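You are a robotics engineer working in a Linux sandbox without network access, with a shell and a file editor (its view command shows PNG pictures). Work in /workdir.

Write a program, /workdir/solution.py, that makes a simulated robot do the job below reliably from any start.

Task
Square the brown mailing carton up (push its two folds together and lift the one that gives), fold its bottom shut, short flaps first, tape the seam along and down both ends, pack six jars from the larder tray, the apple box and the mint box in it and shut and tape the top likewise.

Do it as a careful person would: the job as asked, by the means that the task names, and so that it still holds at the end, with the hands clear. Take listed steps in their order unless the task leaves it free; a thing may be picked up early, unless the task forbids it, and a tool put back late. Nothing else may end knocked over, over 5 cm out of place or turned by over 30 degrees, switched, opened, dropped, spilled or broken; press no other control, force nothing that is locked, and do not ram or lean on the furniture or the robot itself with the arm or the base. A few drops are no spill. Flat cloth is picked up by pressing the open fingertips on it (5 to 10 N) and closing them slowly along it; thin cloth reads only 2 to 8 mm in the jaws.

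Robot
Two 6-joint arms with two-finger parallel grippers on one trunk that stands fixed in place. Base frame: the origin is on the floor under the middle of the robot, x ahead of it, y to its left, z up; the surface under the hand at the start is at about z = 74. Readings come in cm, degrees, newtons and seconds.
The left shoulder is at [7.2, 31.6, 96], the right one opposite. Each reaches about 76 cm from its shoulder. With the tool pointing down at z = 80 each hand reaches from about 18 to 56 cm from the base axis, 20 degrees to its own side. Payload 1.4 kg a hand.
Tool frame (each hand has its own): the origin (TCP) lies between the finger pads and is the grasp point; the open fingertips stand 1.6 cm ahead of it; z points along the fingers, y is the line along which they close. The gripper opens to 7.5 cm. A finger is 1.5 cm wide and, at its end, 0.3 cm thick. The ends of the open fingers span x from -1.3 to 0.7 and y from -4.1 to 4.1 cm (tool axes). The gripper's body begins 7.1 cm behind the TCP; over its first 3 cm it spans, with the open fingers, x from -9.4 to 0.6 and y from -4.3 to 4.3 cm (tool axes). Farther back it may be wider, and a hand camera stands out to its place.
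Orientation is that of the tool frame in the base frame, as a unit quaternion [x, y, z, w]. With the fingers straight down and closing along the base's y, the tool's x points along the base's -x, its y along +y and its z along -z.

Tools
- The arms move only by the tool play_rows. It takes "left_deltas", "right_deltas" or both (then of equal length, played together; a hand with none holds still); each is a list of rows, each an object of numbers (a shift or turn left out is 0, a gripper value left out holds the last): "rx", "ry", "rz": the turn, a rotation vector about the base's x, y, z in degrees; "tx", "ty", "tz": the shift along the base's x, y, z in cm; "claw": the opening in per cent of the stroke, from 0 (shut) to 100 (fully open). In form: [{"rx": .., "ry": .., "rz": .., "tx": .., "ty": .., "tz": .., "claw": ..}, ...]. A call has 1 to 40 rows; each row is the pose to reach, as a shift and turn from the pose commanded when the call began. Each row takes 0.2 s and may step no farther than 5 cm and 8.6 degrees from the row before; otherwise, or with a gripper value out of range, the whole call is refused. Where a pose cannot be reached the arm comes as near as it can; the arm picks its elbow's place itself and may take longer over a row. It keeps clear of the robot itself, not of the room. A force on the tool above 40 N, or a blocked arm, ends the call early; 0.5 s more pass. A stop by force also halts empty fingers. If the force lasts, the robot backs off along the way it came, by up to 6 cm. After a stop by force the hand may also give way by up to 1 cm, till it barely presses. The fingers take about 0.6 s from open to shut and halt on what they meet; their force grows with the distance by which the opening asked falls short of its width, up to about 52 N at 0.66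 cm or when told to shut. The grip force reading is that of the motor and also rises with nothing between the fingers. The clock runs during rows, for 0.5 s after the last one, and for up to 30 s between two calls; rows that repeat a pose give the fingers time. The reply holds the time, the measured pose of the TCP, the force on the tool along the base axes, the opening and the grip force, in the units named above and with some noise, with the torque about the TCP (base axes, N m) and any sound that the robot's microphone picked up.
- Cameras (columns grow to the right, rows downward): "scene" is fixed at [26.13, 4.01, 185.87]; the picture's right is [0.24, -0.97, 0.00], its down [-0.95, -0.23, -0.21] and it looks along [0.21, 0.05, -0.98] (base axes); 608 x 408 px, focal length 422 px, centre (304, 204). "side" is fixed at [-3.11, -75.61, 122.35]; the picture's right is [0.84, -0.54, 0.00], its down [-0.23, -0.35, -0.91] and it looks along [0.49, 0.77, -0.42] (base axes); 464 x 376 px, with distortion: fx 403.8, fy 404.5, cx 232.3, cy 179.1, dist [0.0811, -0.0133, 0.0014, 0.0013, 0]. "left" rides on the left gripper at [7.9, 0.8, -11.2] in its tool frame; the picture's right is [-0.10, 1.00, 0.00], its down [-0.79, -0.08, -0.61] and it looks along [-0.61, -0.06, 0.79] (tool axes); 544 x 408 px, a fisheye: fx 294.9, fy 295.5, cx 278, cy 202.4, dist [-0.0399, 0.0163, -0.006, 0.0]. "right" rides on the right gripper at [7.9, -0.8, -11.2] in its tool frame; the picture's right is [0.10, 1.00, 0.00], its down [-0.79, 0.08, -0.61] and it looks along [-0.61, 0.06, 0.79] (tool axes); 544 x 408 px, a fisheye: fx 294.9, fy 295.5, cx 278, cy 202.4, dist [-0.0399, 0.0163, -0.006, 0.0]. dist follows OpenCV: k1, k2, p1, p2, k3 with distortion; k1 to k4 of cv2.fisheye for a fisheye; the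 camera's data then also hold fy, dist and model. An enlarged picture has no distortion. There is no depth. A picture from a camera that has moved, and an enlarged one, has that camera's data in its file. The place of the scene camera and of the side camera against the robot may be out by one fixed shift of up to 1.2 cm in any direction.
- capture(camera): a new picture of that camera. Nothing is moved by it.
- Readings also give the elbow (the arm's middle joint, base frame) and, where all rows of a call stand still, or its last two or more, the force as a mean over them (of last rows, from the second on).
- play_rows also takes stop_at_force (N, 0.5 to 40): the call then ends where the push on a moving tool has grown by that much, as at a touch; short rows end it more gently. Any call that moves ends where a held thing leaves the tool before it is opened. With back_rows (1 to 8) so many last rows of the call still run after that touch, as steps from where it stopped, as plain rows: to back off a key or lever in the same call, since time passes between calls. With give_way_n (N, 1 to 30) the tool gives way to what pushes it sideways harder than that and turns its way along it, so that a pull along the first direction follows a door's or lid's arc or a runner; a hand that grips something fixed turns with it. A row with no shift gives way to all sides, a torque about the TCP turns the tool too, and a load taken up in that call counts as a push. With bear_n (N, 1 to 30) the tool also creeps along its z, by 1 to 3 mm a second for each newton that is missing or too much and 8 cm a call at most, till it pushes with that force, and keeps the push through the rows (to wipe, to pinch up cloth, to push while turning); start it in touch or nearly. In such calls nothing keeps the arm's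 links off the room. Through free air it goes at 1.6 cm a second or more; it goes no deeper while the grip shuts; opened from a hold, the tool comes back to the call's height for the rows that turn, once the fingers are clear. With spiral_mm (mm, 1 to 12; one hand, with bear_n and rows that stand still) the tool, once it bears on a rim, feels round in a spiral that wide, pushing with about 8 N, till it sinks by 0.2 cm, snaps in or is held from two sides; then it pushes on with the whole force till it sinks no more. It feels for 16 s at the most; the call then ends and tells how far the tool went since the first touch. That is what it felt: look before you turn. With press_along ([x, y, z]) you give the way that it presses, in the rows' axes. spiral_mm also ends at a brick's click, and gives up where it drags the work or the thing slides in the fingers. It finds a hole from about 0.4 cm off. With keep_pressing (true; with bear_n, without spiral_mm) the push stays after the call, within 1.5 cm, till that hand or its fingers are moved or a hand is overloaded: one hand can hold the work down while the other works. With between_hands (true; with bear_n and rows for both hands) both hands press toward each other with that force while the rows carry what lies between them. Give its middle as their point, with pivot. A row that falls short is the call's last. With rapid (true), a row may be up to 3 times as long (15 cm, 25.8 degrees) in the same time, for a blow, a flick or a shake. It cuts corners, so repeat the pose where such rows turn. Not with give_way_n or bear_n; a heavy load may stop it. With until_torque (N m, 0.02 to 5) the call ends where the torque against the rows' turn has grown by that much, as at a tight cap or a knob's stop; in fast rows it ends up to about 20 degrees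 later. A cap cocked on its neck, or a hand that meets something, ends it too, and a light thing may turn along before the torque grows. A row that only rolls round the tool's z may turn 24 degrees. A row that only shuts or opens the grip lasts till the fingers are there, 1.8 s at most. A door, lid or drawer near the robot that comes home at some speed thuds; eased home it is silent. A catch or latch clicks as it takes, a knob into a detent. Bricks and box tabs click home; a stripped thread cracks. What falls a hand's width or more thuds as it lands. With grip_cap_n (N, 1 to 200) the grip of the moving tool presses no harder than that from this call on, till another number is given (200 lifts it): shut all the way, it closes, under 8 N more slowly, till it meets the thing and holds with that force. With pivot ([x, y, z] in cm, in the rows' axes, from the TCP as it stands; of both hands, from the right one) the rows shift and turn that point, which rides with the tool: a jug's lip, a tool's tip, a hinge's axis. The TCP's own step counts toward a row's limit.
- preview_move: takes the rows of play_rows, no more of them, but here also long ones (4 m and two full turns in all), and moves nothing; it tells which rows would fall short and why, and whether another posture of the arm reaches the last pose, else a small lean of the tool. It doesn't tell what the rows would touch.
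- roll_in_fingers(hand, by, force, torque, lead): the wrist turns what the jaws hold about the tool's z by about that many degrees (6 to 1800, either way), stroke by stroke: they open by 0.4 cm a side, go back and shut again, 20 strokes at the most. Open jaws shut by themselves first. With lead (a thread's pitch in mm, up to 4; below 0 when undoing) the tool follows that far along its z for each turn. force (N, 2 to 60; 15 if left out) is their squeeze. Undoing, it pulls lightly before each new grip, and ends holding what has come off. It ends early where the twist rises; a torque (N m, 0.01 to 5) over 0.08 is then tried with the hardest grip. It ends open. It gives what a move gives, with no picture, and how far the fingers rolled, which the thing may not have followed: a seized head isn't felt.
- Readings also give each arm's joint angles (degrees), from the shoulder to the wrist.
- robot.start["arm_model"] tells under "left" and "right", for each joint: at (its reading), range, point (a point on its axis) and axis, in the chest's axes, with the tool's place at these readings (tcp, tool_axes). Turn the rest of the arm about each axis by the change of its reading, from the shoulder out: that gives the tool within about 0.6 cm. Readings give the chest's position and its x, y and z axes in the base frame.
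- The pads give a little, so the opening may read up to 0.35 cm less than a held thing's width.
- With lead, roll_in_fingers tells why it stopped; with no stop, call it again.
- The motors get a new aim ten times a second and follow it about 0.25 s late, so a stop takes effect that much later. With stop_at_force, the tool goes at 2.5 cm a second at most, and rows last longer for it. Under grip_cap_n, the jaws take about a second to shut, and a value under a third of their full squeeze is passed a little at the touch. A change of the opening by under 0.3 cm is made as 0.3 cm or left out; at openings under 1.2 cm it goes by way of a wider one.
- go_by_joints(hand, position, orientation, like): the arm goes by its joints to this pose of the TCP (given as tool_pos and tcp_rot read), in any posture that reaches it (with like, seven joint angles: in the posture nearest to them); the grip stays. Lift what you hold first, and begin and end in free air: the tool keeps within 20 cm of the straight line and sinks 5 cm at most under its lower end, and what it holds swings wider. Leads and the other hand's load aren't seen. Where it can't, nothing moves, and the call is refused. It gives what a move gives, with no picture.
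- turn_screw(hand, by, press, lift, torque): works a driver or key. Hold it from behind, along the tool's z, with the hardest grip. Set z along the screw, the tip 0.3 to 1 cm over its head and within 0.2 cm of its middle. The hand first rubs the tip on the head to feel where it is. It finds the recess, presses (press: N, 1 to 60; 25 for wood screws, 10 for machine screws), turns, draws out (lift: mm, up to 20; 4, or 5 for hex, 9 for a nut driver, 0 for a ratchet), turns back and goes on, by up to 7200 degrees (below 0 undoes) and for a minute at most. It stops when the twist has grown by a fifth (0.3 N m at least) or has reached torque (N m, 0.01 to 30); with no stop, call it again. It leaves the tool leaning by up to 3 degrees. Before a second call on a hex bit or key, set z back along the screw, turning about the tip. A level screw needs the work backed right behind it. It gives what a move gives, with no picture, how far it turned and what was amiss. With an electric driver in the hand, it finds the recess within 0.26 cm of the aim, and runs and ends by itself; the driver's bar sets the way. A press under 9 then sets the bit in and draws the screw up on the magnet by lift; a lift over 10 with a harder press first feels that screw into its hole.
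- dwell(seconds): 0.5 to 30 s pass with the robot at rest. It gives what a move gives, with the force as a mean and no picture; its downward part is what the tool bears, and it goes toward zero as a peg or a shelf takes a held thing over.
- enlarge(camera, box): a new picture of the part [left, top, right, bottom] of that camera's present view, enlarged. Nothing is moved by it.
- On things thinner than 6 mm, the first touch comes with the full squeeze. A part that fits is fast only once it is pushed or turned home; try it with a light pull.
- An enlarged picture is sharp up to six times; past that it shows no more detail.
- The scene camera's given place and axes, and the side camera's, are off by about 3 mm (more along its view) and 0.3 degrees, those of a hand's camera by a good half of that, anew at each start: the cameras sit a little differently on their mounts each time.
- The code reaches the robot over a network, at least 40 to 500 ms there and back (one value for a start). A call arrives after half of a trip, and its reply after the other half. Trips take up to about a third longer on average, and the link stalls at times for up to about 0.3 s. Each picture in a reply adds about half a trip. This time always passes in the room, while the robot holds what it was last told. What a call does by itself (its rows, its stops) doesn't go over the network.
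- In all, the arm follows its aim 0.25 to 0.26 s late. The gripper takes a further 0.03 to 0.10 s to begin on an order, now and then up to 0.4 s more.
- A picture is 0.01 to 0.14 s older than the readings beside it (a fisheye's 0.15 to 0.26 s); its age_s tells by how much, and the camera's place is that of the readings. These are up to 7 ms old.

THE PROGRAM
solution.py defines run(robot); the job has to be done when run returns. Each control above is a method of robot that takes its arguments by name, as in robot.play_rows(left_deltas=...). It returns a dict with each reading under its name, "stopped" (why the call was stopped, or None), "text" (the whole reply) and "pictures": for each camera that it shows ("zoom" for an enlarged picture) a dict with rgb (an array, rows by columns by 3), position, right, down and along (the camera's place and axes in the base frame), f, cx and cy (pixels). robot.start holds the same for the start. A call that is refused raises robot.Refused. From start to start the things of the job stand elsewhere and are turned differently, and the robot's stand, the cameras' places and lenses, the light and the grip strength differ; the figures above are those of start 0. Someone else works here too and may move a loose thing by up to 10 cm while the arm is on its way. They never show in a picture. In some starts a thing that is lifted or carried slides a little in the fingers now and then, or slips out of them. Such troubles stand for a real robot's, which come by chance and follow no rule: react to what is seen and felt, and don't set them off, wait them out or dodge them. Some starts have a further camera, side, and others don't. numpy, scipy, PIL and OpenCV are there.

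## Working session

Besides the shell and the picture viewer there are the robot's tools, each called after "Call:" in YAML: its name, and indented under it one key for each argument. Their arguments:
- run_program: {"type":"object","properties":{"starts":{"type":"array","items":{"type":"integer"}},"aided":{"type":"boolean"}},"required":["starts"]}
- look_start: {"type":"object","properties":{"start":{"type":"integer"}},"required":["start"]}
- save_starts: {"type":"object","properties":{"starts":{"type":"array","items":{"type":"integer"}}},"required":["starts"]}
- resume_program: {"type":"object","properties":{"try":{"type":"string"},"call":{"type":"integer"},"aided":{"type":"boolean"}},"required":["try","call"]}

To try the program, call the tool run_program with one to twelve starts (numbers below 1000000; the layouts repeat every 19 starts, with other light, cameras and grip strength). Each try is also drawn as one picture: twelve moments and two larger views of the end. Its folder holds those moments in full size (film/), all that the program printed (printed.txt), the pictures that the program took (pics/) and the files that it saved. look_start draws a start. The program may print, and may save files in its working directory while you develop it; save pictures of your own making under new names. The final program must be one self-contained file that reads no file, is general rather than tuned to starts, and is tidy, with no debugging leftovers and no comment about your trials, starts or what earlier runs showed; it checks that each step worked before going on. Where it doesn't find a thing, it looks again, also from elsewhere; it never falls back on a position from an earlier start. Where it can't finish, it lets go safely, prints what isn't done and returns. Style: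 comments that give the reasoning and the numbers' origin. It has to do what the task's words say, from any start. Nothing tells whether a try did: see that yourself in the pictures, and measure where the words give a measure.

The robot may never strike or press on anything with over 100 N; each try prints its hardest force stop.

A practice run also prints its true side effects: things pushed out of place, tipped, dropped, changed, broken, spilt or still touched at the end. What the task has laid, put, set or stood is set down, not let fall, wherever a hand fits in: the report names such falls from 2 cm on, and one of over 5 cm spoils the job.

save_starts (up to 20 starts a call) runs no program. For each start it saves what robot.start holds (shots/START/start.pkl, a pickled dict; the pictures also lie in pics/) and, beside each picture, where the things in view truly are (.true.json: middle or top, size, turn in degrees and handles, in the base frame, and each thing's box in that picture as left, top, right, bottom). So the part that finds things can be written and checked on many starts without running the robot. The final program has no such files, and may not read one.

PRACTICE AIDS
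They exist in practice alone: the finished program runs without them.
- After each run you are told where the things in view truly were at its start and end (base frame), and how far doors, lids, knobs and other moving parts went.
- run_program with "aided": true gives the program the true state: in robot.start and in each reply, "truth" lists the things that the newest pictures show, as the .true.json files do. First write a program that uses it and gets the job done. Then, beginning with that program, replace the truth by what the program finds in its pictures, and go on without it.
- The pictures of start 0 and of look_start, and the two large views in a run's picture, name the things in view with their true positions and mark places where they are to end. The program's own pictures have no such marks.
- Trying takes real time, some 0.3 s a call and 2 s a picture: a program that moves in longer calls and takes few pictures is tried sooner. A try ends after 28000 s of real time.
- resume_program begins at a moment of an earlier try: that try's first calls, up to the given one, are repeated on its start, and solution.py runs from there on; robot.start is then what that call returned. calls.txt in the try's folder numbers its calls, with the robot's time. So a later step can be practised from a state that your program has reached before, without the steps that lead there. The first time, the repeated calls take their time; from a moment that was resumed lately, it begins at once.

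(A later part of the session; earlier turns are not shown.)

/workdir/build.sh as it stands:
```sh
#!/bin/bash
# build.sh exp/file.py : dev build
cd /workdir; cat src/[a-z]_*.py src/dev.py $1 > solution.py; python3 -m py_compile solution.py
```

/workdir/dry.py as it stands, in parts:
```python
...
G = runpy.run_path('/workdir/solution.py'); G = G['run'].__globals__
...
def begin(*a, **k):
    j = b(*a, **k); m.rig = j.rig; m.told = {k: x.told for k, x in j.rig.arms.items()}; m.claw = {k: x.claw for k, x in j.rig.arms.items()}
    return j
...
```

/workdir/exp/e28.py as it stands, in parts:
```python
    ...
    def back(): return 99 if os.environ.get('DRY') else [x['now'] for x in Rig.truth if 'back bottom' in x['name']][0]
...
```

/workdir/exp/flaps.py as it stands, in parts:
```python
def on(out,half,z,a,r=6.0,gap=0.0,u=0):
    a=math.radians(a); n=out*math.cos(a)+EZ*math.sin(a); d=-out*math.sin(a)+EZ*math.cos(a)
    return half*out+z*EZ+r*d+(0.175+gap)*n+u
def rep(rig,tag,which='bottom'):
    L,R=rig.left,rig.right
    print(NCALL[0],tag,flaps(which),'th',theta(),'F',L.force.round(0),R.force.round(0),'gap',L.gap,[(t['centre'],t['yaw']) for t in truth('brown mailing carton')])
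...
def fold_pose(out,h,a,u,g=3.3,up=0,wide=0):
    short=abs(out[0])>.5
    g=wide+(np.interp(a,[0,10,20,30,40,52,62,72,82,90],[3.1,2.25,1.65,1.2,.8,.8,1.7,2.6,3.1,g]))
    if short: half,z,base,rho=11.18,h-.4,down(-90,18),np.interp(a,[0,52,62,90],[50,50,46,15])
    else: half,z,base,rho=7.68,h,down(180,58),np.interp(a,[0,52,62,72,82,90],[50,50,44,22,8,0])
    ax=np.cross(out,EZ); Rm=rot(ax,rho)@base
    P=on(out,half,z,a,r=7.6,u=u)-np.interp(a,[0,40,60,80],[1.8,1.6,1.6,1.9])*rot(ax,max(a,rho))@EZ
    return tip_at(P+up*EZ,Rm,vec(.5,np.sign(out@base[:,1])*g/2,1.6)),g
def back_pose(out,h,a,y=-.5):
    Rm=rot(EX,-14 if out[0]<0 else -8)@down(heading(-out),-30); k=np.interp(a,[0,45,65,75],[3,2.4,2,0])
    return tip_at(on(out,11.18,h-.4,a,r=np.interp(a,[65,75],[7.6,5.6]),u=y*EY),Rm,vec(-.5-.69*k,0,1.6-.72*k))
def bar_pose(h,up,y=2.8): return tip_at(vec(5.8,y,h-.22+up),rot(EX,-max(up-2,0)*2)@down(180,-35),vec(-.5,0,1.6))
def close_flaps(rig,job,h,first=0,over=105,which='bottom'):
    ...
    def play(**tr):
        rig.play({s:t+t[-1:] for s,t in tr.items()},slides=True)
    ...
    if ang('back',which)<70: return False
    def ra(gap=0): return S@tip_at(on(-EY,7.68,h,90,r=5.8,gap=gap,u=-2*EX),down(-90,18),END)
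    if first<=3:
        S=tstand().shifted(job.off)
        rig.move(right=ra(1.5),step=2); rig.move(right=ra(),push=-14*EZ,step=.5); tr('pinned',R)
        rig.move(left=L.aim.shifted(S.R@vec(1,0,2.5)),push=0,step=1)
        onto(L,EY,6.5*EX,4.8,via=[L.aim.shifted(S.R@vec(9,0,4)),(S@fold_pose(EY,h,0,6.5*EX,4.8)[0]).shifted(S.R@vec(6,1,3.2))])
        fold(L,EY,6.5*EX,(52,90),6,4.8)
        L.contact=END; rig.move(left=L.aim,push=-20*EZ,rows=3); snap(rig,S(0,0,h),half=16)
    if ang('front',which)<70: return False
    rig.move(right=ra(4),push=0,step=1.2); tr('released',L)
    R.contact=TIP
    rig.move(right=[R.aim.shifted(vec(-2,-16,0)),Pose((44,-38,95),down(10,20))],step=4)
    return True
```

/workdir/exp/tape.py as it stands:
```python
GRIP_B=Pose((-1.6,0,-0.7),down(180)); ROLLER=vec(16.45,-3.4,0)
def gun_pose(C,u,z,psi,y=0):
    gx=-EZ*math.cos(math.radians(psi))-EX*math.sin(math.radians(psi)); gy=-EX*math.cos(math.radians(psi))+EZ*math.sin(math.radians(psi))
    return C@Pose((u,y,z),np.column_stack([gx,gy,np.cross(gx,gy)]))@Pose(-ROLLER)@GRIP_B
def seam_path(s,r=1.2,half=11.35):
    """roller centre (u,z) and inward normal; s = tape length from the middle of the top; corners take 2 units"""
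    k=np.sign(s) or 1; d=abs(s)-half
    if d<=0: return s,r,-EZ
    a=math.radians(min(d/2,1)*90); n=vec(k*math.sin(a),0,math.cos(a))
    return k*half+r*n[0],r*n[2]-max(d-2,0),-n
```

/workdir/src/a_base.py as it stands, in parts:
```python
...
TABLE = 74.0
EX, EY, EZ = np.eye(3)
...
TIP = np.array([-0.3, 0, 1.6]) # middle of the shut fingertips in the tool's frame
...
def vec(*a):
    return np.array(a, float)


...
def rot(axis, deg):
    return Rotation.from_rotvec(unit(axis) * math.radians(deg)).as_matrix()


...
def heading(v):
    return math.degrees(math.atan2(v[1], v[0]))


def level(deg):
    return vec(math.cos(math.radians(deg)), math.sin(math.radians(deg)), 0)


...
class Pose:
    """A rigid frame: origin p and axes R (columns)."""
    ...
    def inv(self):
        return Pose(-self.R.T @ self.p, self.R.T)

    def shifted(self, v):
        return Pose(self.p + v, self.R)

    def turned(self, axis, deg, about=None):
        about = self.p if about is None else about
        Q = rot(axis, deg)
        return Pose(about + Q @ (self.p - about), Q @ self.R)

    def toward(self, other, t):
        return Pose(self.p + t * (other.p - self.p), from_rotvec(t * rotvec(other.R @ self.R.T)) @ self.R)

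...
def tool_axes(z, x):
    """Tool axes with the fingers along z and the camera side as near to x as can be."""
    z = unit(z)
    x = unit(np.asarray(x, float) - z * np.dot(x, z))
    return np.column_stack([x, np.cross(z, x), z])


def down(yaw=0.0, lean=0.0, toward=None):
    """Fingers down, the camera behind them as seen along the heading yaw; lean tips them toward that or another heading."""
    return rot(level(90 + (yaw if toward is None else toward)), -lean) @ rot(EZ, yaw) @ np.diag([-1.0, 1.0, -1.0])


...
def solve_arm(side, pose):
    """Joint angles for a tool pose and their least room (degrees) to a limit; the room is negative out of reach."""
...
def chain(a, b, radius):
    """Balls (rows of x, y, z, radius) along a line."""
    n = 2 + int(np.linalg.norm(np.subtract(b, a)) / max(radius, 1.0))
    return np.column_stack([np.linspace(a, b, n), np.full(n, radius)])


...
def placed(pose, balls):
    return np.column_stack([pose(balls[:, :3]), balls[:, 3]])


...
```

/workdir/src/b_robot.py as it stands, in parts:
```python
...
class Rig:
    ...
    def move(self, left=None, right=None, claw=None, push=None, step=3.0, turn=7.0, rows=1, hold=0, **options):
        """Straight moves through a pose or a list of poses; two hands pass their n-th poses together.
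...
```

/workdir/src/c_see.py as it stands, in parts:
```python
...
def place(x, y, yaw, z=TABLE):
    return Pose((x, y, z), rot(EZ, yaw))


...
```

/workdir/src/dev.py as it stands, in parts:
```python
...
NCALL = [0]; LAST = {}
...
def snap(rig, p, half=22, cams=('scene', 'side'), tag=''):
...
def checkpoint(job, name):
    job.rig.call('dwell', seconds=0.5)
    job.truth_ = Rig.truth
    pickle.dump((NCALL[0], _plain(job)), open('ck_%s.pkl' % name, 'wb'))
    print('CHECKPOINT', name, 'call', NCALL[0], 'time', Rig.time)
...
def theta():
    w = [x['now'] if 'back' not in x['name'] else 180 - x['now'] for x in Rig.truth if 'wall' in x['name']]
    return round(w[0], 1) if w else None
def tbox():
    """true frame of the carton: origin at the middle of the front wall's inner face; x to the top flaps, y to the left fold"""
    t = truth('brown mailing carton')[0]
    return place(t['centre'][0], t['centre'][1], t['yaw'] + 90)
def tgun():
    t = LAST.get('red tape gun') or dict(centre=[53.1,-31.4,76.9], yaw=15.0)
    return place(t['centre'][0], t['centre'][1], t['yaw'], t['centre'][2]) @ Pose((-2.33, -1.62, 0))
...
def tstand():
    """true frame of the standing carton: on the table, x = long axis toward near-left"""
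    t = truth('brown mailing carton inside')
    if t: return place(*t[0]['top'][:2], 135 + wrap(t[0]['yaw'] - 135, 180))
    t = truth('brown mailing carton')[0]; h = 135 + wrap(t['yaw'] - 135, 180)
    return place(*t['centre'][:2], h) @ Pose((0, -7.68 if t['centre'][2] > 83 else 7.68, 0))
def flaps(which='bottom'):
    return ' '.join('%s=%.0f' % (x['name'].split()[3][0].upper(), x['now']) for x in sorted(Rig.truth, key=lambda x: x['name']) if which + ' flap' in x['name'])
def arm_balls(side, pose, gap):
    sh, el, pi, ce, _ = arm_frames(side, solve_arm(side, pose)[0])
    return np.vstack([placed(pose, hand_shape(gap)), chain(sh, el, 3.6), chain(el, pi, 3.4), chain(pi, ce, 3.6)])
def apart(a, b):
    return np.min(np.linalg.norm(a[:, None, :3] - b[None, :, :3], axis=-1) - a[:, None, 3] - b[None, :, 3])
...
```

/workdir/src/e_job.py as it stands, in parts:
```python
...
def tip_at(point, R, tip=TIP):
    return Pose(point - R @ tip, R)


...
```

```bash
cd /workdir && cat > k.py <<'E'
exec(open('off.py').read())
exec(open('exp/flaps.py').read()); exec(open('exp/tape.py').read())
ring=np.array([[5.9+4*math.cos(a),2.5+4*math.sin(a),z,1.35] for a in np.arange(0,6.28,.4) for z in (-1.55,1.55)])
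GUNB=np.vstack([ring,chain((-12,0,0),(0,0,0),1.7),chain((16.45,-3.4,-1.7),(16.45,-3.4,1.7),1.2),chain((15.5,0,-2),(15.5,0,2),.9),chain((16,-3,-2.2),(1,-2,-2.2),.7),chain((15.5,0,-2.2),(9,2,-2.2),.7)])
rm=lambda s,L:min(solve_arm(s,p)[1] for p in L)
for X,Y in ((43.5,-9),(43.5,-5),(46,-7),(41,-9)):
 for hd in (120,126,132):
  for h in (17.2,10.3):
   S=place(X,Y,hd); C=S.shifted((h+.2)*EZ); A=(0,25,50,65,90)
   path=[(0,1.2,5),(4,1.2,12),(8,1.2,25),(11,1.2,40),(12.55,0,50),(12.55,-5,50),(13,-5,30)]
   RB=[np.vstack([arm_balls('right',gun_pose(C,*p),2.2),placed(gun_pose(C,*p)@GRIP_B.inv(),GUNB)]) for p in path]
   P=C@tip_at(vec(9,-5.8,0),rot(level(90+140),-50)@down(140+45)); b=arm_balls('left',P,0)
   bar=arm_balls('right',S@bar_pose(h,0),0); pin=S@tip_at(on(-EY,7.68,h,90,r=5.8,u=-2*EX),down(-90,18))
   print(X,Y,hd,h,'far %.0f near %.0f bar %.0f A %.0f B %.0f pin %.0f gun %.0f hold %.0f | clear hold %.1f A-bar %.1f pin %.1f'%(
    rm('right',[S@back_pose(-EX,h,a) for a in A]),rm('right',[S@back_pose(EX,h,a) for a in A]),rm('right',[S@bar_pose(h,u) for u in (0,6)]),
    rm('left',[S@fold_pose(-EY,h,a,8.2*EX)[0] for a in A]),rm('left',[S@fold_pose(EY,h,a,6.5*EX)[0] for a in A]),rm('right',[pin]),
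    rm('right',[gun_pose(C,*p) for p in path+[(-12.55,-5,-10),(-12.55,1,0)]]),rm('left',[P]),min(apart(b,r) for r in RB),
    min(apart(arm_balls('left',S@fold_pose(-EY,h,a,8.2*EX)[0],fold_pose(-EY,h,a,8.2*EX)[1]),bar) for a in A[:3]),apart(arm_balls('left',S@fold_pose(-EY,h,90,8.2*EX)[0],3.3),arm_balls('right',pin,0))))
E
python3 k.py
```

```text
43.5 -9 120 17.2 far 24 near 19 bar 16 A 40 B 36 pin 33 gun 32 hold 33 | clear hold -1.0 A-bar 1.2 pin 6.4
43.5 -9 120 10.3 far 24 near 26 bar 31 A 35 B 36 pin 47 gun 17 hold 39 | clear hold 1.2 A-bar 1.2 pin 6.4
43.5 -9 126 17.2 far 17 near 14 bar 10 A 41 B 43 pin 33 gun 29 hold 41 | clear hold 1.5 A-bar 1.2 pin 6.4
43.5 -9 126 10.3 far 17 near 29 bar 24 A 36 B 43 pin 47 gun 13 hold 41 | clear hold 2.8 A-bar 1.2 pin 6.4
43.5 -9 132 17.2 far 11 near 9 bar 4 A 44 B 49 pin 32 gun 27 hold 44 | clear hold 2.8 A-bar 1.2 pin 6.4
43.5 -9 132 10.3 far 11 near 24 bar 18 A 38 B 43 pin 46 gun 8 hold 44 | clear hold 2.8 A-bar 1.2 pin 6.4
43.5 -5 120 17.2 far 23 near 19 bar 19 A 33 B 31 pin 30 gun 36 hold 28 | clear hold -1.4 A-bar 1.2 pin 6.4
43.5 -5 120 10.3 far 30 near 21 bar 33 A 27 B 31 pin 45 gun 22 hold 38 | clear hold 0.3 A-bar 1.2 pin 6.4
43.5 -5 126 17.2 far 23 near 15 bar 13 A 34 B 38 pin 30 gun 33 hold 40 | clear hold 0.7 A-bar 1.2 pin 6.4
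43.5 -5 126 10.3 far 23 near 28 bar 26 A 29 B 38 pin 44 gun 18 hold 40 | clear hold 2.2 A-bar 1.2 pin 6.4
43.5 -5 132 17.2 far 16 near 10 bar 6 A 36 B 44 pin 29 gun 30 hold 42 | clear hold 2.8 A-bar 1.2 pin 6.4
43.5 -5 132 10.3 far 16 near 24 bar 20 A 31 B 38 pin 44 gun 14 hold 42 | clear hold 2.8 A-bar 1.2 pin 6.4
46 -7 120 17.2 far 25 near 14 bar 14 A 40 B 32 pin 28 gun 35 hold 24 | clear hold -3.0 A-bar 1.2 pin 6.4
46 -7 120 10.3 far 25 near 26 bar 27 A 35 B 32 pin 43 gun 21 hold 37 | clear hold 0.1 A-bar 1.2 pin 6.4
46 -7 126 17.2 far 18 near 9 bar 7 A 41 B 39 pin 28 gun 31 hold 38 | clear hold 0.0 A-bar 1.2 pin 6.4
46 -7 126 10.3 far 18 near 24 bar 20 A 36 B 39 pin 42 gun 16 hold 40 | clear hold 2.1 A-bar 1.2 pin 6.4
46 -7 132 17.2 far 12 near 4 bar -1 A 43 B 46 pin 27 gun 29 hold 42 | clear hold 2.7 A-bar 1.2 pin 6.4
46 -7 132 10.3 far 12 near 19 bar 14 A 39 B 46 pin 41 gun 12 hold 42 | clear hold 2.8 A-bar 1.2 pin 6.4
41 -9 120 17.2 far 26 near 23 bar 20 A 36 B 37 pin 36 gun 32 hold 38 | clear hold 0.2 A-bar 1.2 pin 6.4
41 -9 120 10.3 far 26 near 24 bar 34 A 31 B 37 pin 50 gun 16 hold 40 | clear hold 1.9 A-bar 1.2 pin 6.4
41 -9 126 17.2 far 19 near 18 bar 14 A 38 B 44 pin 35 gun 29 hold 42 | clear hold 2.5 A-bar 1.2 pin 6.4
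41 -9 126 10.3 far 19 near 31 bar 28 A 33 B 41 pin 50 gun 12 hold 42 | clear hold 2.8 A-bar 1.2 pin 6.4
41 -9 132 17.2 far 13 near 14 bar 8 A 41 B 45 pin 35 gun 27 hold 45 | clear hold 2.8 A-bar 1.2 pin 6.4
41 -9 132 10.3 far 13 near 28 bar 22 A 35 B 39 pin 49 gun 8 hold 45 | clear hold 2.8 A-bar 1.2 pin 6.4
```

```bash
cd /workdir && cat exp/e42_.py | head -40; echo ------; cat exp/e15.py; echo -----; cat exp/e10.py
```

```text
def run(robot):
    job=begin(robot,'019_start2','d'); rig=job.rig; L,R=rig.left,rig.right
    T=tbox().shifted(job.off); th=theta(); L.contact=R.contact=TIP
    box=T@Pose((0,-15*math.cos(math.radians(th)),0.35+15*math.sin(math.radians(th))-7.5),np.column_stack([EY,EZ,EX]))
    hold=Pose((0.5,7.68,-12.3+1.5),tool_axes(rot(EY,-42)@EZ,EX))
    def held(b,p): return b@hold.turned(EX,p,vec(0,7.68,-4.8))
    grip=held(box,15); back=grip.shifted(-5*grip.R[:,2])
    rig.move(left=[back.shifted(3*EZ),back],claw=100); rig.move(left=grip,step=1.5)
    rig.move(left=grip,claw=0,hold=4,grip_cap_n=20); show(rig,'grip',['left']); tshow()
    corners=np.array([[x,y,z] for x in (-11,11) for y in (-7.85,7.85) for z in (-12.3,12.3)])
    path=[]; c1=vec(43.5,-9,0)
    for t in np.linspace(0,1,13):
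        b=Pose(box.p+t*(c1-box.p),rot(EZ,t*(113-heading(box.R[:,0])))@rot(box.R[:,0],90*t)@box.R)
        b.p[2]+=TABLE+min(1,t*8)*2.0-b(corners)[:,2].min(); path.append(held(b,15-5*t))
    rig.move(left=path[:5],step=1.5,turn=5)
    rig.move(left=path[5:9],step=1.5,turn=5)
    rig.move(left=path[9:],step=1.5,turn=5)
    end=held(b.shifted(-2*EZ),0)
    rig.move(left=end,step=0.5,turn=3); show(rig,'down',['left'])
    rig.move(left=end,claw=50,hold=2,grip_cap_n=200); rig.move(left=end.shifted(-5*end.R[:,2])); rig.move(left=Pose((20,42,100),down(0,20)))
    rep(rig,'stands'); checkpoint(job,'e')
    h=17.2
    ok=close_flaps(rig,job,h); S=tstand().shifted(job.off); snap(rig,S(0,0,17),half=16)
    if not ok: return
    G=tgun().shifted(job.off)
    A=Pose((-3.4,0,-0.7),down(0,25)); B=Pose((-1.6,0,-0.7),down(180))
    rig.move(right=[(G@A).shifted(7*EZ),G@A],claw=60,step=2.5); rig.move(right=G@A,claw=0,hold=3)
    R.load=(A.inv()(4,1.5,0),3.7); H=place(35,-46,60,76.9)
    rig.move(right=[(G@A).shifted(6*EZ),(H@A).shifted(6*EZ),(H@A).shifted(.8*EZ)],step=2.5)
    R.load=(np.zeros(3),0)
    rig.move(right=H@A,step=.5); rig.move(right=H@A,claw=60,hold=2)
    mid=Pose(H.p+vec(0,0,12),down(-25))
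    rig.move(right=[(H@A).shifted(8*EZ),mid,(H@B).shifted(8*EZ),H@B],step=2.5,turn=8); rig.move(right=H@B,claw=0,hold=3)
    R.load=(B.inv()(4,1.5,0),3.7)
    rig.move(right=(H@B).shifted(14*EZ),step=2.5)
    C=S.shifted(17.38*EZ)
    def gun(u,z,psi):
        gx=-EZ*math.cos(math.radians(psi))-EX*math.sin(math.radians(psi)); gy=-EX*math.cos(math.radians(psi))+EZ*math.sin(math.radians(psi))
        return C@Pose((u,0,z),np.column_stack([gx,gy,np.cross(gx,gy)]))@Pose((-16.45,3.4,0))@B
    rig.move(right=[Pose((42,-40,102),(H@B).toward(gun(-17,0,-15),.3).R),gun(-19,-2,-15)]); rep(rig,'gun'); tall('gun','tape')
------
def run(robot):
    job=begin(robot,'015_start2','b'); rig=job.rig; L,R=rig.left,rig.right
    T=tbox().shifted(job.off); G=place(45,-4,0)
    relL,relR=T.inv()@L.aim,T.inv()@R.aim
    print(relL(L.contact),relR(R.contact),theta())
    def rt(T,th,lean,fwd,drop):
        c=vec(-2,-11-15*math.cos(math.radians(th)),0.7+15*math.sin(math.radians(th)))
        c+=drop*vec(0,1/math.tan(math.radians(th)),-1)+vec(0,-0.35/math.sin(math.radians(th)),0)
        return T@tip_at(c,rot(EY,-fwd)@rot(EX,lean)@down(0),R.contact)
    u=unit(vec(0,22,-15))
    rig.move(left=G@relL,right=rt(G,90,29,22,1.0),push={'left':-3*u,'right':3*u},step=1.2,turn=4); tshow('carried')
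    rig.move(right=rt(G,92,12,22,1.45),step=.6,turn=4); show(rig,'straddle',['right'])
    rig.move(right=rt(G,92,12,22,1.45),push=vec(0,2,-7),rows=3); show(rig,'press',['right']); print(theta())
    snap(rig,G(0,0,10),cams=('side',))
    rig.move(left=[L.aim.shifted(vec(0,3,3)),L.aim.shifted(vec(-4,10,14))],push=0); print(theta())
    rig.move(right=[rt(G,t,12,22,1.45) for t in np.arange(96,133,4)],push=vec(0,1,-6),step=1); print(theta(),R.force)
    for k in range(2): rig.call('dwell',seconds=4); print(theta())
    for t in (115,100,85):
        rig.move(right=rt(G,t,12,22,1.45).shifted(vec(0,-1,1)*(t<=100)),push=0,step=0.8); print(t,theta())
    rig.move(right=R.aim.shifted(vec(-3,-4,4))); print('rest',theta()); rig.move(right=Pose((25,-35,98),down(20))); print(theta())
    checkpoint(job,'d')
    T=tbox().shifted(job.off); th=theta(); L.contact=R.contact=TIP
    box=T@Pose((0,-15*math.cos(math.radians(th)),0.35+15*math.sin(math.radians(th))-7.5),np.column_stack([EY,EZ,EX]))
    hold=Pose((0.5,7.68,-12.3+1.5),tool_axes(rot(EY,-42)@EZ,EX))
    def held(b,p): return b@hold.turned(EX,p,vec(0,7.68,-4.8))
    grip=held(box,22); back=grip.shifted(-5*grip.R[:,2])
    rig.move(left=[back.shifted(3*EZ),back],claw=100); rig.move(left=grip,step=1.5); snap(rig,box.p,cams=('side',))
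    rig.move(left=grip,claw=0,hold=4,grip_cap_n=20); show(rig,'grip',['left']); tshow()
    corners=np.array([[x,y,z] for x in (-11,11) for y in (-7.85,7.85) for z in (-12.3,12.3)])
    path=[]; c1=vec(44,-3,0)
    for t in np.linspace(0,1,13):
        b=Pose(box.p+t*(c1-box.p),rot(EZ,t*(132-heading(box.R[:,0])))@rot(box.R[:,0],90*t)@box.R)
        b.p[2]+=TABLE+min(1,t*8)*2.0-b(corners)[:,2].min(); path.append(held(b,22-10*t))
    rig.move(left=path[:5],step=1.5,turn=5); snap(rig,box.p+5*EZ,cams=('side',))
    rig.move(left=path[5:9],step=1.5,turn=5); snap(rig,box.p+5*EZ,cams=('side',))
    rig.move(left=path[9:],step=1.5,turn=5); snap(rig,box.p+5*EZ,cams=('side',))
    end=held(b.shifted(-2*EZ),0)
    rig.move(left=end,step=0.5,turn=3); show(rig,'down',['left'])
    rig.move(left=end,claw=50,hold=2,grip_cap_n=200); rig.move(left=end.shifted(-5*end.R[:,2])); rig.move(left=Pose((20,42,100),down(0,20)))
    snap(rig,vec(44,-3,88)); tall('carton inside'); 
    save('card',rig.close_up(vec(84,-3,90),16))
    checkpoint(job,'e')
-----
def run(robot):
    job=begin(robot,'006_start2','a'); rig=job.rig
    off=job.off=job.flat.p-tframe().p
    F=job.flat; G=place(33,-10,0)
    def pads(F,dz): return {s:F@tip_at(vec(0,11*hand_sign(s),1.0+dz[s]),down(0)) for s in SIDES}
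    z0={s:0 for s in SIDES}
    rig.move(**pads(F,{s:3 for s in SIDES}),claw=0); rig.move(**pads(F,{s:.8 for s in SIDES}),step=1)
    dz=rig.feel(pads(F,z0))
    rig.move(**pads(F,dz),push=-3*EZ,rows=2)
    rig.move(**pads(G,dz),push=-3*EZ+4*unit(G.p-F.p),step=1.2,turn=3)
    rig.move(**pads(G,dz),push=-3*EZ);rig.move(**pads(G,{s:4 for s in SIDES}),push=0)
    F=tframe().shifted(off); print(F.p,heading(F.R[:,0]))
    rig.left.contact=vec(-0.3,-0.3,1.6); rig.right.contact=vec(-0.3,-3.75,1.6)
    dz=dict(z0)
    def at(gap,zl,zr,th=2,ll=30):
        c=vec(-2,-3.5-15*math.cos(math.radians(th))-gap,zr+15*math.sin(math.radians(th))-0.52+dz['right'])
        return dict(left=F@tip_at(vec(-2,18.5+gap,zl+dz['left']),rot(EX,-ll)@down(0),rig.left.contact),
                    right=F@tip_at(c,rot(EX,14+th/6)@down(0),rig.right.contact))
    rig.move(**at(1.2,4,4),claw=dict(left=0,right=100)); rig.move(**at(1.2,1.2,1),step=1.5)
    d=rig.feel(at(1.2,0.3,0)); print(d); dz.update(d)
    rig.move(**at(1.2,0.33,0.75),push=0); rig.move(**at(0,0.33,0.75),step=0.4)
    y=F.R[:,1]
    def rep(tag):
        o=[]
        for s,a in rig.arms.items():
            t=F.inv()@a.at; o.append('%s %s F %s'%(s[0],(t(a.contact)-dz[s]*EZ).round(1)[1:],(F.R.T@a.force).round(0)[1:]))
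        c=truth('brown mailing carton')
        print(NCALL[0],tag,*o,theta(),c[0]['foot_top_z'][1] if c else '')
    for f,th in ((6,2),(6,10),(10,10),(14,10),(18,10),(22,10),(26,10)):
        rig.move(**at(0,0.33,0.75,th),push={'left':-f*y,'right':f*y},step=0.5,rows=3,hold=1); rep(f)
        if theta()>4: break
    else: return
    for th,f in ((16,11),(24,9),(35,6),(50,4),(70,3),(90,2)):
        u=unit(F(0,18.5,0)-at(0,0,0,th)['right'](rig.right.contact))
        rig.move(**at(0,0.33,0.75,th),push={'left':-f*u,'right':f*u},step=0.8,rows=3); rep(th)
    checkpoint(job,'b')
    for top in (90,115,135):
        ll=30 if top==90 else 45
        rig.move(**at(0,0.33,0.75,min(top,95),ll=ll),step=1.2); 
        if top>95: rig.move(right=[at(0,0.33,1.0,t)['right'] for t in np.arange(100,top+1,5)],step=1.2)
        rep(top); snap(rig,F(0,5,7),cams=('side',))
        th=top
        while theta()<th+12 and th>15:
            th-=15; rig.move(right=at(0,0.33,0.75,th)['right'],push=0,step=1.2); rep(' back %d'%th)
        F=tframe().shifted(off)
        rig.move(**at(0,0.33,0.75,th,ll=30))
        rig.move(right=[at(0,0.33,0.75,t)['right'] for t in np.arange(th,91,5)] or rig.right.aim,step=1.2)
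```

```bash
cd /workdir && cat src/c_see.py src/d_calib.py
```

```text
# ---------------------------------------------------------------- perception

def blur(a, sigma):
    return cv2.GaussianBlur(a, (0, 0), sigma)


def disc(radius):
    n = 2 * max(1, int(round(radius))) + 1
    return cv2.getStructuringElement(cv2.MORPH_ELLIPSE, (n, n))


def pick(image, px, mode=cv2.INTER_LINEAR):
    """The image's values at an array of pixels of any shape."""
    flat = np.ascontiguousarray(px, np.float32).reshape(-1, 2)
    n = len(flat)
    flat = np.pad(flat, ((0, -n % 1024), (0, 0))).reshape(-1, 1024, 2)
    out = cv2.remap(image, flat, None, mode)
    return out.reshape((-1,) + image.shape[2:])[:n].reshape(px.shape[:-1] + image.shape[2:])


def sample(view, pts, mask=None):
    """Colours of base-frame points in a view, and which of them it shows."""
    px = view.pixel(pts)
    if mask is None:
        mask = np.pad(np.ones(np.subtract(view.rgb.shape[:2], 4), np.uint8), 2)
    seen = (pick(mask, px, cv2.INTER_NEAREST) > 0) & ((pts - view.pose.p) @ view.pose.R[:, 2] > 1)
    return pick(view.rgb, px).astype(np.float32), seen


def grid(frame, xs, ys, res):
    """Points of a frame's x-y plane laid out as a map: x up, y to the left."""
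    X, Y = np.meshgrid(np.arange(xs[1], xs[0], -res), np.arange(ys[1], ys[0], -res), indexing="ij")
    return frame(np.stack([X, Y, np.zeros_like(X)], -1))


class BenchMap(View):
    """Enlarged scene pictures joined into one that looks straight down from the scene camera's place."""
    RES = 0.15
    XS, YS = (12.0, 88.0), (-72.0, 68.0)

    def __init__(self, tiles):
        self.points = grid(Pose((0, 0, TABLE)), self.XS, self.YS, self.RES)
        total, weight = 0.0, 0.0
        for tile in tiles:
            colours, seen = sample(tile, self.points)
            w = cv2.distanceTransform(seen.astype(np.uint8), cv2.DIST_L2, 3)
            total, weight = total + colours * w[..., None], weight + w
        self.seen = weight > 0
        eye = tiles[0].pose.p
        View.__init__(self, dict(
            rgb=(total / np.maximum(weight, 1e-3)[..., None]).round().astype(np.uint8), position=eye,
            right=-EY, down=-EX, along=-EZ, f=(eye[2] - TABLE) / self.RES,
            cx=(self.YS[1] - eye[1]) / self.RES + 0.5, cy=(self.XS[1] - eye[0]) / self.RES + 0.5))


def map_bench(rig):
    """Covers the bench with enlarged scene pictures of about 0.13 cm a pixel."""
    scene = rig.look("scene")
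    height, width = scene.rgb.shape[:2]
    px = scene.pixel(grid(Pose((0, 0, TABLE)), (18, 80), (-64, 58), 3.0)).reshape(-1, 2)
    px = px[np.all((px > 0) & (px < (width, height)), axis=1)]
    size = np.minimum(1.0, 0.13 * scene.f[0] / (scene.pose.p[2] - TABLE)) * vec(width, height)
    low, high = px.min(0), px.max(0)
    steps = [np.linspace(low[k], max(low[k], high[k] - size[k]), 1 + math.ceil(max(0, high[k] - low[k] - size[k]) / (size[k] - 6)))
             for k in (0, 1)]
    tiles = []
    for u in steps[0]:
        for v in steps[1]:
            corner = np.minimum(vec(u, v), vec(width, height) - size)
            if np.all((px >= corner) & (px <= corner + size), axis=1).sum() > 3:
                tiles.append(rig.zoom("scene", [*corner, *(corner + size)]))
    return BenchMap(tiles)


def place(x, y, yaw, z=TABLE):
    return Pose((x, y, z), rot(EZ, yaw))


def log_colours(rgb):
    """Logarithms, so that a step between two colours is as strong in dim light as in bright."""
    return np.log(np.asarray(rgb, np.float32) + 8)


def find_flat_carton(bench):
    """The flat carton's frame (x toward its top flaps, y toward its left fold) by its outline, creases and two slots."""
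    res, best = 0.2, (-np.inf, None)

    def score_map(frame, half):
        pts = grid(frame, (-half, half), (-half - 6, half + 6), res)
        img = blur(log_colours(sample(bench, pts)[0]), 0.8)
        across, along = (np.minimum(np.linalg.norm(g, axis=-1), 0.06) for g in np.gradient(img, axis=(0, 1)))
        grey = img.mean(-1)
        slot = np.clip(np.minimum(np.roll(grey, 4, 1), np.roll(grey, -4, 1)) - grey, 0, 0.4)
        crease = np.clip(np.minimum(np.roll(grey, 4, 0), np.roll(grey, -4, 0)) - grey, -0.05, 0.08)

        def line(image, x, y, dx, dy):
            mean = cv2.blur(image, (max(1, round(dy / res)), max(1, round(dx / res))))
            return ndimage.shift(mean, (x / res, y / res), order=0)

        total = 0.0
        for s in (-1, 1):
            total = (total + np.log(0.01 + line(across, s * FLAT_WIDE / 2, 0, 0, FLAT_LONG - 2))
                     + np.log(0.01 + line(along, 0, s * FLAT_LONG / 2, FLAT_WIDE - 2, 0))
                     + np.log(0.03 + line(slot, s * 8.7, FLAT_LONG / 2 - WIDE - 0.1, 6, 0))
                     + np.log(0.07 + line(crease, s * DEEP / 2, 0, 0, FLAT_LONG - 2)))
        k = np.unravel_index(np.argmax(total), total.shape)
        return total[k], Pose(pts[k], frame.R)

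    for yaw in np.arange(-40, 40.1, 2.0):
        best = max(best, score_map(place(43, 0, yaw, TABLE + 1.1), 36), key=lambda b: b[0])
    rough = best[1]
    for turn in np.arange(-1.5, 1.6, 0.5):
        best = max(best, score_map(rough.turned(EZ, turn), 16), key=lambda b: b[0])
    return place(*best[1].p[:2], heading(best[1].R[:, 0])), best[0]


# --------------------------------------------------------------- calibration

def grain(rgb, valid, sigma):
    """The wood's pattern without light and shade: a band pass, scaled to even contrast."""
    g, k = log_colours(rgb.mean(-1)), valid.astype(np.float32)
    d = (blur(g * k, sigma) / (blur(k, sigma) + 1e-4) - blur(g * k, 3 * sigma) / (blur(k, 3 * sigma) + 1e-4)) * k
    return d / np.sqrt(blur(d * d, 5 * sigma) / (blur(k, 5 * sigma) + 1e-3) + 0.006 ** 2)


def beside_fingers(view):
    """Mask of a hand picture without the black gripper and the lens's dark corners."""
    dark = cv2.morphologyEx((view.rgb.max(-1) < 60).astype(np.uint8), cv2.MORPH_OPEN, np.ones((7, 7), np.uint8))
    mask = 1 - cv2.dilate(dark, np.ones((15, 15), np.uint8))
    mask[300:] = mask[:3] = mask[:, :3] = mask[:, -3:] = 0
    return mask


def locate_camera(bench, bare, view, pivot):
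    """A hand camera's true pose, found by laying its picture of the bench over the map; None if they don't match."""
    res, first = bench.RES, view.pose
    col, row = bench.pixel(vec(*(first.p + 10 * first.R[:, 2])[:2], TABLE)).astype(int)
    part = (slice(max(row - 200, 0), row + 200), slice(max(col - 200, 0), col + 200))
    pts, rgb, known = bench.points[part], bench.rgb[part].astype(np.float32), bare[part]
    near = np.linalg.norm(pts[..., :2] - first.p[:2], axis=-1) < 1.3 * (first.p[2] - TABLE)
    mask = beside_fingers(view)

    # The error is mostly a turn about the fingertips: try each yaw, and let a shift stand in for the tilt.
    wood, best = np.pad(grain(rgb[::2, ::2], known[::2, ::2], 1.0), 14), (-np.inf, None)
    for yaw in np.arange(-9, 9.1, 1.5):
        view.pose = first.turned(EZ, yaw, pivot)
        colours, seen = sample(view, pts[::2, ::2], mask)
        match = cv2.matchTemplate(wood, grain(colours, seen & near[::2, ::2], 1.0), cv2.TM_CCORR)
        shift = (14 - np.array(np.unravel_index(match.argmax(), match.shape))) * 2 * res
        best = max(best, (match.max(), view.pose.shifted(vec(*shift, 0))), key=lambda b: b[0])
    view.pose = best[1]

    # Gauss-Newton on all six freedoms; places that don't correlate (things, shadows) lose their weight.
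    for sigma, skip, rounds in ((1.5, 2, 8), (1.0, 2, 6), (1.2, 1, 5)):
        p, k, n = pts[::skip, ::skip], known[::skip, ::skip], near[::skip, ::skip]
        a = grain(rgb[::skip, ::skip], k, sigma)
        for _ in range(rounds):
            colours, seen = sample(view, p, mask)
            b = grain(colours, seen & n & k, sigma)
            use = cv2.erode((seen & n & k).astype(np.uint8), np.ones((5, 5), np.uint8)) > 0
            alike = (blur(a * b, 8 * sigma) / np.sqrt(blur(a * a, 8 * sigma) * blur(b * b, 8 * sigma) + 1e-3))[use]
            if use.sum() < 1000:
                return None
            weight = np.clip(alike, 0, 1) ** 3 / (1 + (a - b)[use] ** 2)
            slope = -np.stack(np.gradient((a + b) / 2), -1)[use] / (res * skip)
            ray = p[use] - view.pose.p
            normal = np.column_stack([slope, -(slope * ray[:, :2]).sum(1) / ray[:, 2]])
            J = np.hstack([normal, np.radians(np.cross(ray, normal))])
            change = 1.3 * np.linalg.solve(J.T @ (J * weight[:, None]) + np.eye(6), J.T @ (weight * (b - a)[use]))
            view.pose = Pose(view.pose.p + change[:3], from_rotvec(change[3:]) @ view.pose.R)
    good = (alike > 0.6).sum() > 8000 and np.abs(change).max() < 0.04
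    return view.pose if good else None


def fit_arms(shots, nadir):
    """Both arms' models and the map's scale from (side, joints, read tool pose, read camera pose, true camera pose)."""
    def misfits(x):
        models = {s: ArmModel(s, ArmModel.USUAL + x[14 * k:14 * k + 14] * ArmModel.SPREAD) for k, s in enumerate(SIDES)}
        rows = []
        for side, q, read, camera, found in shots:
            guess = models[side].true_pose(q, read) @ models[side].mount @ read.inv() @ camera
            place_ = nadir + (1 + 0.006 * x[28]) * (guess.p - nadir)
            rows.append(np.r_[(found.p - place_) / 0.07, rotvec(found.R @ guess.R.T) / 0.15])
        return models, np.array(rows)

    x = np.zeros(29)
    for loss in ("linear", "cauchy"):
        x = optimize.least_squares(lambda v: np.r_[misfits(v)[1].ravel(), v], x, loss=loss, f_scale=2.5, max_nfev=8).x
    models, rows = misfits(x)
    return models, 0.006 * x[28], np.sqrt((rows ** 2).mean(1))


# Looks for the left arm (the right one mirrors them): place, heading, lean, and turns about the tool's x and z.
CALIBRATION_LOOKS = (((38, 44, 96), 45, 15, 10, 0), ((52, 36, 94), -25, 25, -15, -20), ((54, 20, 93), 10, 15, 15, -35),
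                     ((46, 16, 95), -45, 25, 0, 15), ((32, 18, 91), -10, 0, -15, -45), ((30, 30, 97), 0, 20, 20, 55),
                     ((44, 40, 92), 15, 5, -20, 50), ((28, 44, 93), 50, 5, 0, -40))


def calibrate(rig, bench, bare):
    """The motors' readings are some degrees off: measure both arms against the scene camera's map."""
    shots = []
    for rise in (0.0, 2.5):
        for (x, y, z), yaw, lean, swing, roll in CALIBRATION_LOOKS:
            goals = {}
            for side in SIDES:
                s = hand_sign(side)
                goals[side] = Pose((x - rise, s * y, z + rise), down(s * yaw, lean) @ rot(EX, s * swing) @ rot(EZ, s * roll))
            rig.move(**goals, step=4.5, turn=8.2, hold=1)
            for side, arm in rig.arms.items():
                view = rig.look(side)
                camera = arm.read @ (arm.at @ arm.model.mount).inv() @ view.pose
                found = locate_camera(bench, bare, view, arm.at.p)
                if found is not None:
                    shots.append((side, arm.q, arm.read, camera, found))
        models, scale, misfit = fit_arms(shots, vec(*bench.pose.p[:2], TABLE))
        good = [sum(shot[0] == side and m < 2.5 for shot, m in zip(shots, misfit)) for side in SIDES]
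        if min(good) >= 4:
            break
    else:
        raise Failed("the hand cameras could not be matched with the scene camera")
    for side, arm in rig.arms.items():
        arm.refit(models[side])
    # A map that came out too large was taken from lower down than the camera's data say.
    rig.scene_drop = (bench.pose.p[2] - TABLE) * scale / (1 + scale)
    bench.pose = bench.pose.shifted(-rig.scene_drop * EZ)
    return good, misfit
```

```bash
cd /workdir && cat >> exp/tape.py <<'E'
def tape_seam(rig,job,h,which='bottom',stage=0):
    L,R=rig.left,rig.right
    S=tstand().shifted(job.off); C=S.shifted((h+.25)*EZ); R.contact=GRIP_B.inv()(ROLLER); fix=np.zeros(3)
    def roller(): return C.inv()(R.at(R.contact))
    def tr(tag):
        T=S.inv()@tstand().shifted(job.off)
        print(NCALL[0],tag,flaps(which),'C',T.p[:2].round(1),'%.0f'%heading(T.R[:,0]),'roller',roller().round(1),'F',(S.R.T@R.force).round(0))
    def go(tag,*pts,step=.8):
        rows=[]
        for p,q in zip(pts,pts[1:]):
            n=math.ceil(max(math.hypot(q[0]-p[0],q[1]-p[1])/step,abs(q[2]-p[2])/4,abs(q[3]-p[3])/2,abs(q[4]-p[4])/2,.1))
            for v in np.linspace(p,q,n+1)[1:]: rows.append((gun_pose(C,v[0]+fix[0],v[1]+fix[2],v[2],y=fix[1]),0,C.R@vec(v[3],0,v[4])))
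        rig.play({'right':rows+rows[-1:]}); tr(tag); return pts[-1]
    def settle(p):
        for _ in range(3):
            miss=vec(p[0],0,p[1])-roller()
            if np.abs(miss).max()<.45: break
            fix[:]+=miss*.8; go(' settle',p,p)
    p=go('near',(-19,-2,-15,0,0),(-13.6,-5,-10,0,0),step=1.5); settle(p); fix[::2]=0
    p=go('press',p,(-12.55,-5,-10,6,0))
    p=go('up',p,(-12.55,-4.2,-9,6,.7),(-12.55,-.9,-3,6,.7))
    p=go('corner',p,(-12.7,-.7,-3,.5,0),(-12.7,1,-1,.5,0),(-11.8,1.7,0,0,0),(-10.2,1.7,0,0,0)); settle(p); fix[2]=0
    p=go('down',p,(-10.2,1.2,0,0,-6.5)); fix[0]=0
    p=go('along',p,(-3,1.2,5,.5,-6.5))
    P=C@tip_at(vec(9,-5.8,0),rot(level(90+140),-50)@down(140+45),vec(.3,0,1.6)); L.contact=vec(.3,0,1.6)
    rig.move(left=L.aim.shifted(2.5*EZ),push=0,step=1); rig.move(left=P.shifted(2*EZ),claw=0); rig.move(left=P,step=.7); rig.move(left=P,push=-16*EZ,rows=3); tr('held')
    p=go('along',p,(4,1.2,12,.5,-6.5),(8,1.2,25,.5,-6.5),(10.1,1.2,36,.3,-6.5))
    p=go('corner',p,(10.3,1.5,38,0,0),(12.2,1.5,44,0,0),(13.1,.6,48,0,0),(13.1,-1,50,0,0)); settle(p); fix[0]=0
    p=go('press',p,(12.55,-1,50,-6,0)); fix[2]=0
    p=go('wall',p,(12.55,-5.1,50,-6,-.5)); snap(rig,C(5,0,0),half=14)
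    for psi in (42,34,26):
        p=go('cut %d'%psi,p,(12.55,-5.1,psi,-5,0))
    p=go('off',p,(13.2,-5.1,26,0,0),(16,-5,30,0,0))
    p=go('up',p,(16,3,30,0,0),step=1.5)
    p=go('away',p,(-6,6,0,0,0),step=2.5)
    rig.move(left=L.aim.shifted(2.5*EZ),push=0,step=1); rig.move(left=Pose(S(30,-3,h+2),S.R@down(180,25))); snap(rig,C(0,0,0),half=16,cams=('scene','side','left'))
def fetch_gun(rig,job):
    R=rig.right; G=tgun().shifted(job.off)
    A=Pose((-3.4,0,-0.7),down(0,25)); B=GRIP_B
    rig.move(right=[(G@A).shifted(7*EZ),G@A],claw=60,step=2.5); rig.move(right=G@A,claw=0,hold=3)
    R.load=(A.inv()(4,1.5,0),3.7); H=place(35,-46,60,76.9)
    rig.move(right=[(G@A).shifted(6*EZ),(H@A).shifted(6*EZ),(H@A).shifted(.8*EZ)],step=2.5)
    R.load=(np.zeros(3),0)
    rig.move(right=H@A,step=.5); rig.move(right=H@A,claw=60,hold=2)
    mid=Pose(H.p+vec(0,0,12),down(-25))
    rig.move(right=[(H@A).shifted(8*EZ),mid,(H@B).shifted(8*EZ),H@B],step=2.5,turn=8); rig.move(right=H@B,claw=0,hold=3)
    R.load=(B.inv()(4,1.5,0),3.7)
    rig.move(right=(H@B).shifted(14*EZ),step=2.5); return H
def stand_up(rig,job,box,c1,hd,low=12.3):
    L=rig.left; L.contact=TIP
    hold=Pose((0.5,7.68,-12.3+1.5),tool_axes(rot(EY,-42)@EZ,EX))
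    def held(b,p): return b@hold.turned(EX,p,vec(0,7.68,-4.8))
    grip=held(box,18); back=grip.shifted(-5*grip.R[:,2])
    rig.move(left=[back.shifted(3*EZ),back],claw=100); rig.move(left=grip,step=1.5)
    rig.move(left=grip,claw=0,hold=4,grip_cap_n=20)
    corners=np.array([[x,y,z] for x in (-11,11) for y in (-7.85,7.85) for z in (-12.3,low)])
    path=[]
    for t in np.linspace(0,1,13):
        b=Pose(box.p+t*(c1-box.p),rot(EZ,t*(hd-heading(box.R[:,0])))@rot(box.R[:,0],90*t)@box.R)
        b.p[2]+=TABLE+min(1,t*8)*2.0-b(corners)[:,2].min(); path.append(held(b,18-8*t))
    rig.move(left=path,step=1.5,turn=5)
    end=held(b.shifted(-2*EZ),0)
    rig.move(left=end,step=0.5,turn=3)
    rig.move(left=end,claw=50,hold=2,grip_cap_n=200); rig.move(left=end.shifted(-5*end.R[:,2])); rig.move(left=Pose((20,42,100),down(0,20)))
E
cat > exp/e52_.py <<'E'
def run(robot):
    job=begin(robot,'019_start2','d'); h=17.2; rig=job.rig; L,R=rig.left,rig.right
    T=tbox().shifted(job.off); th=theta(); L.contact=R.contact=TIP
    box=T@Pose((0,-15*math.cos(math.radians(th)),0.35+15*math.sin(math.radians(th))-7.5),np.column_stack([EY,EZ,EX]))
    stand_up(rig,job,box,vec(42,-8,0),126); rep(rig,'stands')
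    if os.environ.get('DRY'): globals()['tstand']=lambda: place(42,-8,126).shifted(-job.off)
    checkpoint(job,'e')
    ok=close_flaps(rig,job,h); S=tstand().shifted(job.off)
    if not ok: return
    H=fetch_gun(rig,job); C=S.shifted(17.4*EZ)
    rig.move(right=[Pose((42,-40,102),(H@GRIP_B).toward(gun_pose(C,-17,0,-15),.3).R),gun_pose(C,-19,-2,-15)])
    checkpoint(job,'g')
    tape_seam(rig,job,h)
    checkpoint(job,'h')
E
sed -i 's/; snap(rig,S(0,0,h),half=16)//' exp/flaps.py; cat exp/flaps.py exp/tape.py exp/e52_.py > exp/e52.py && ./build.sh exp/e52.py && python3 dry.py
```

```text
dry time 175
```

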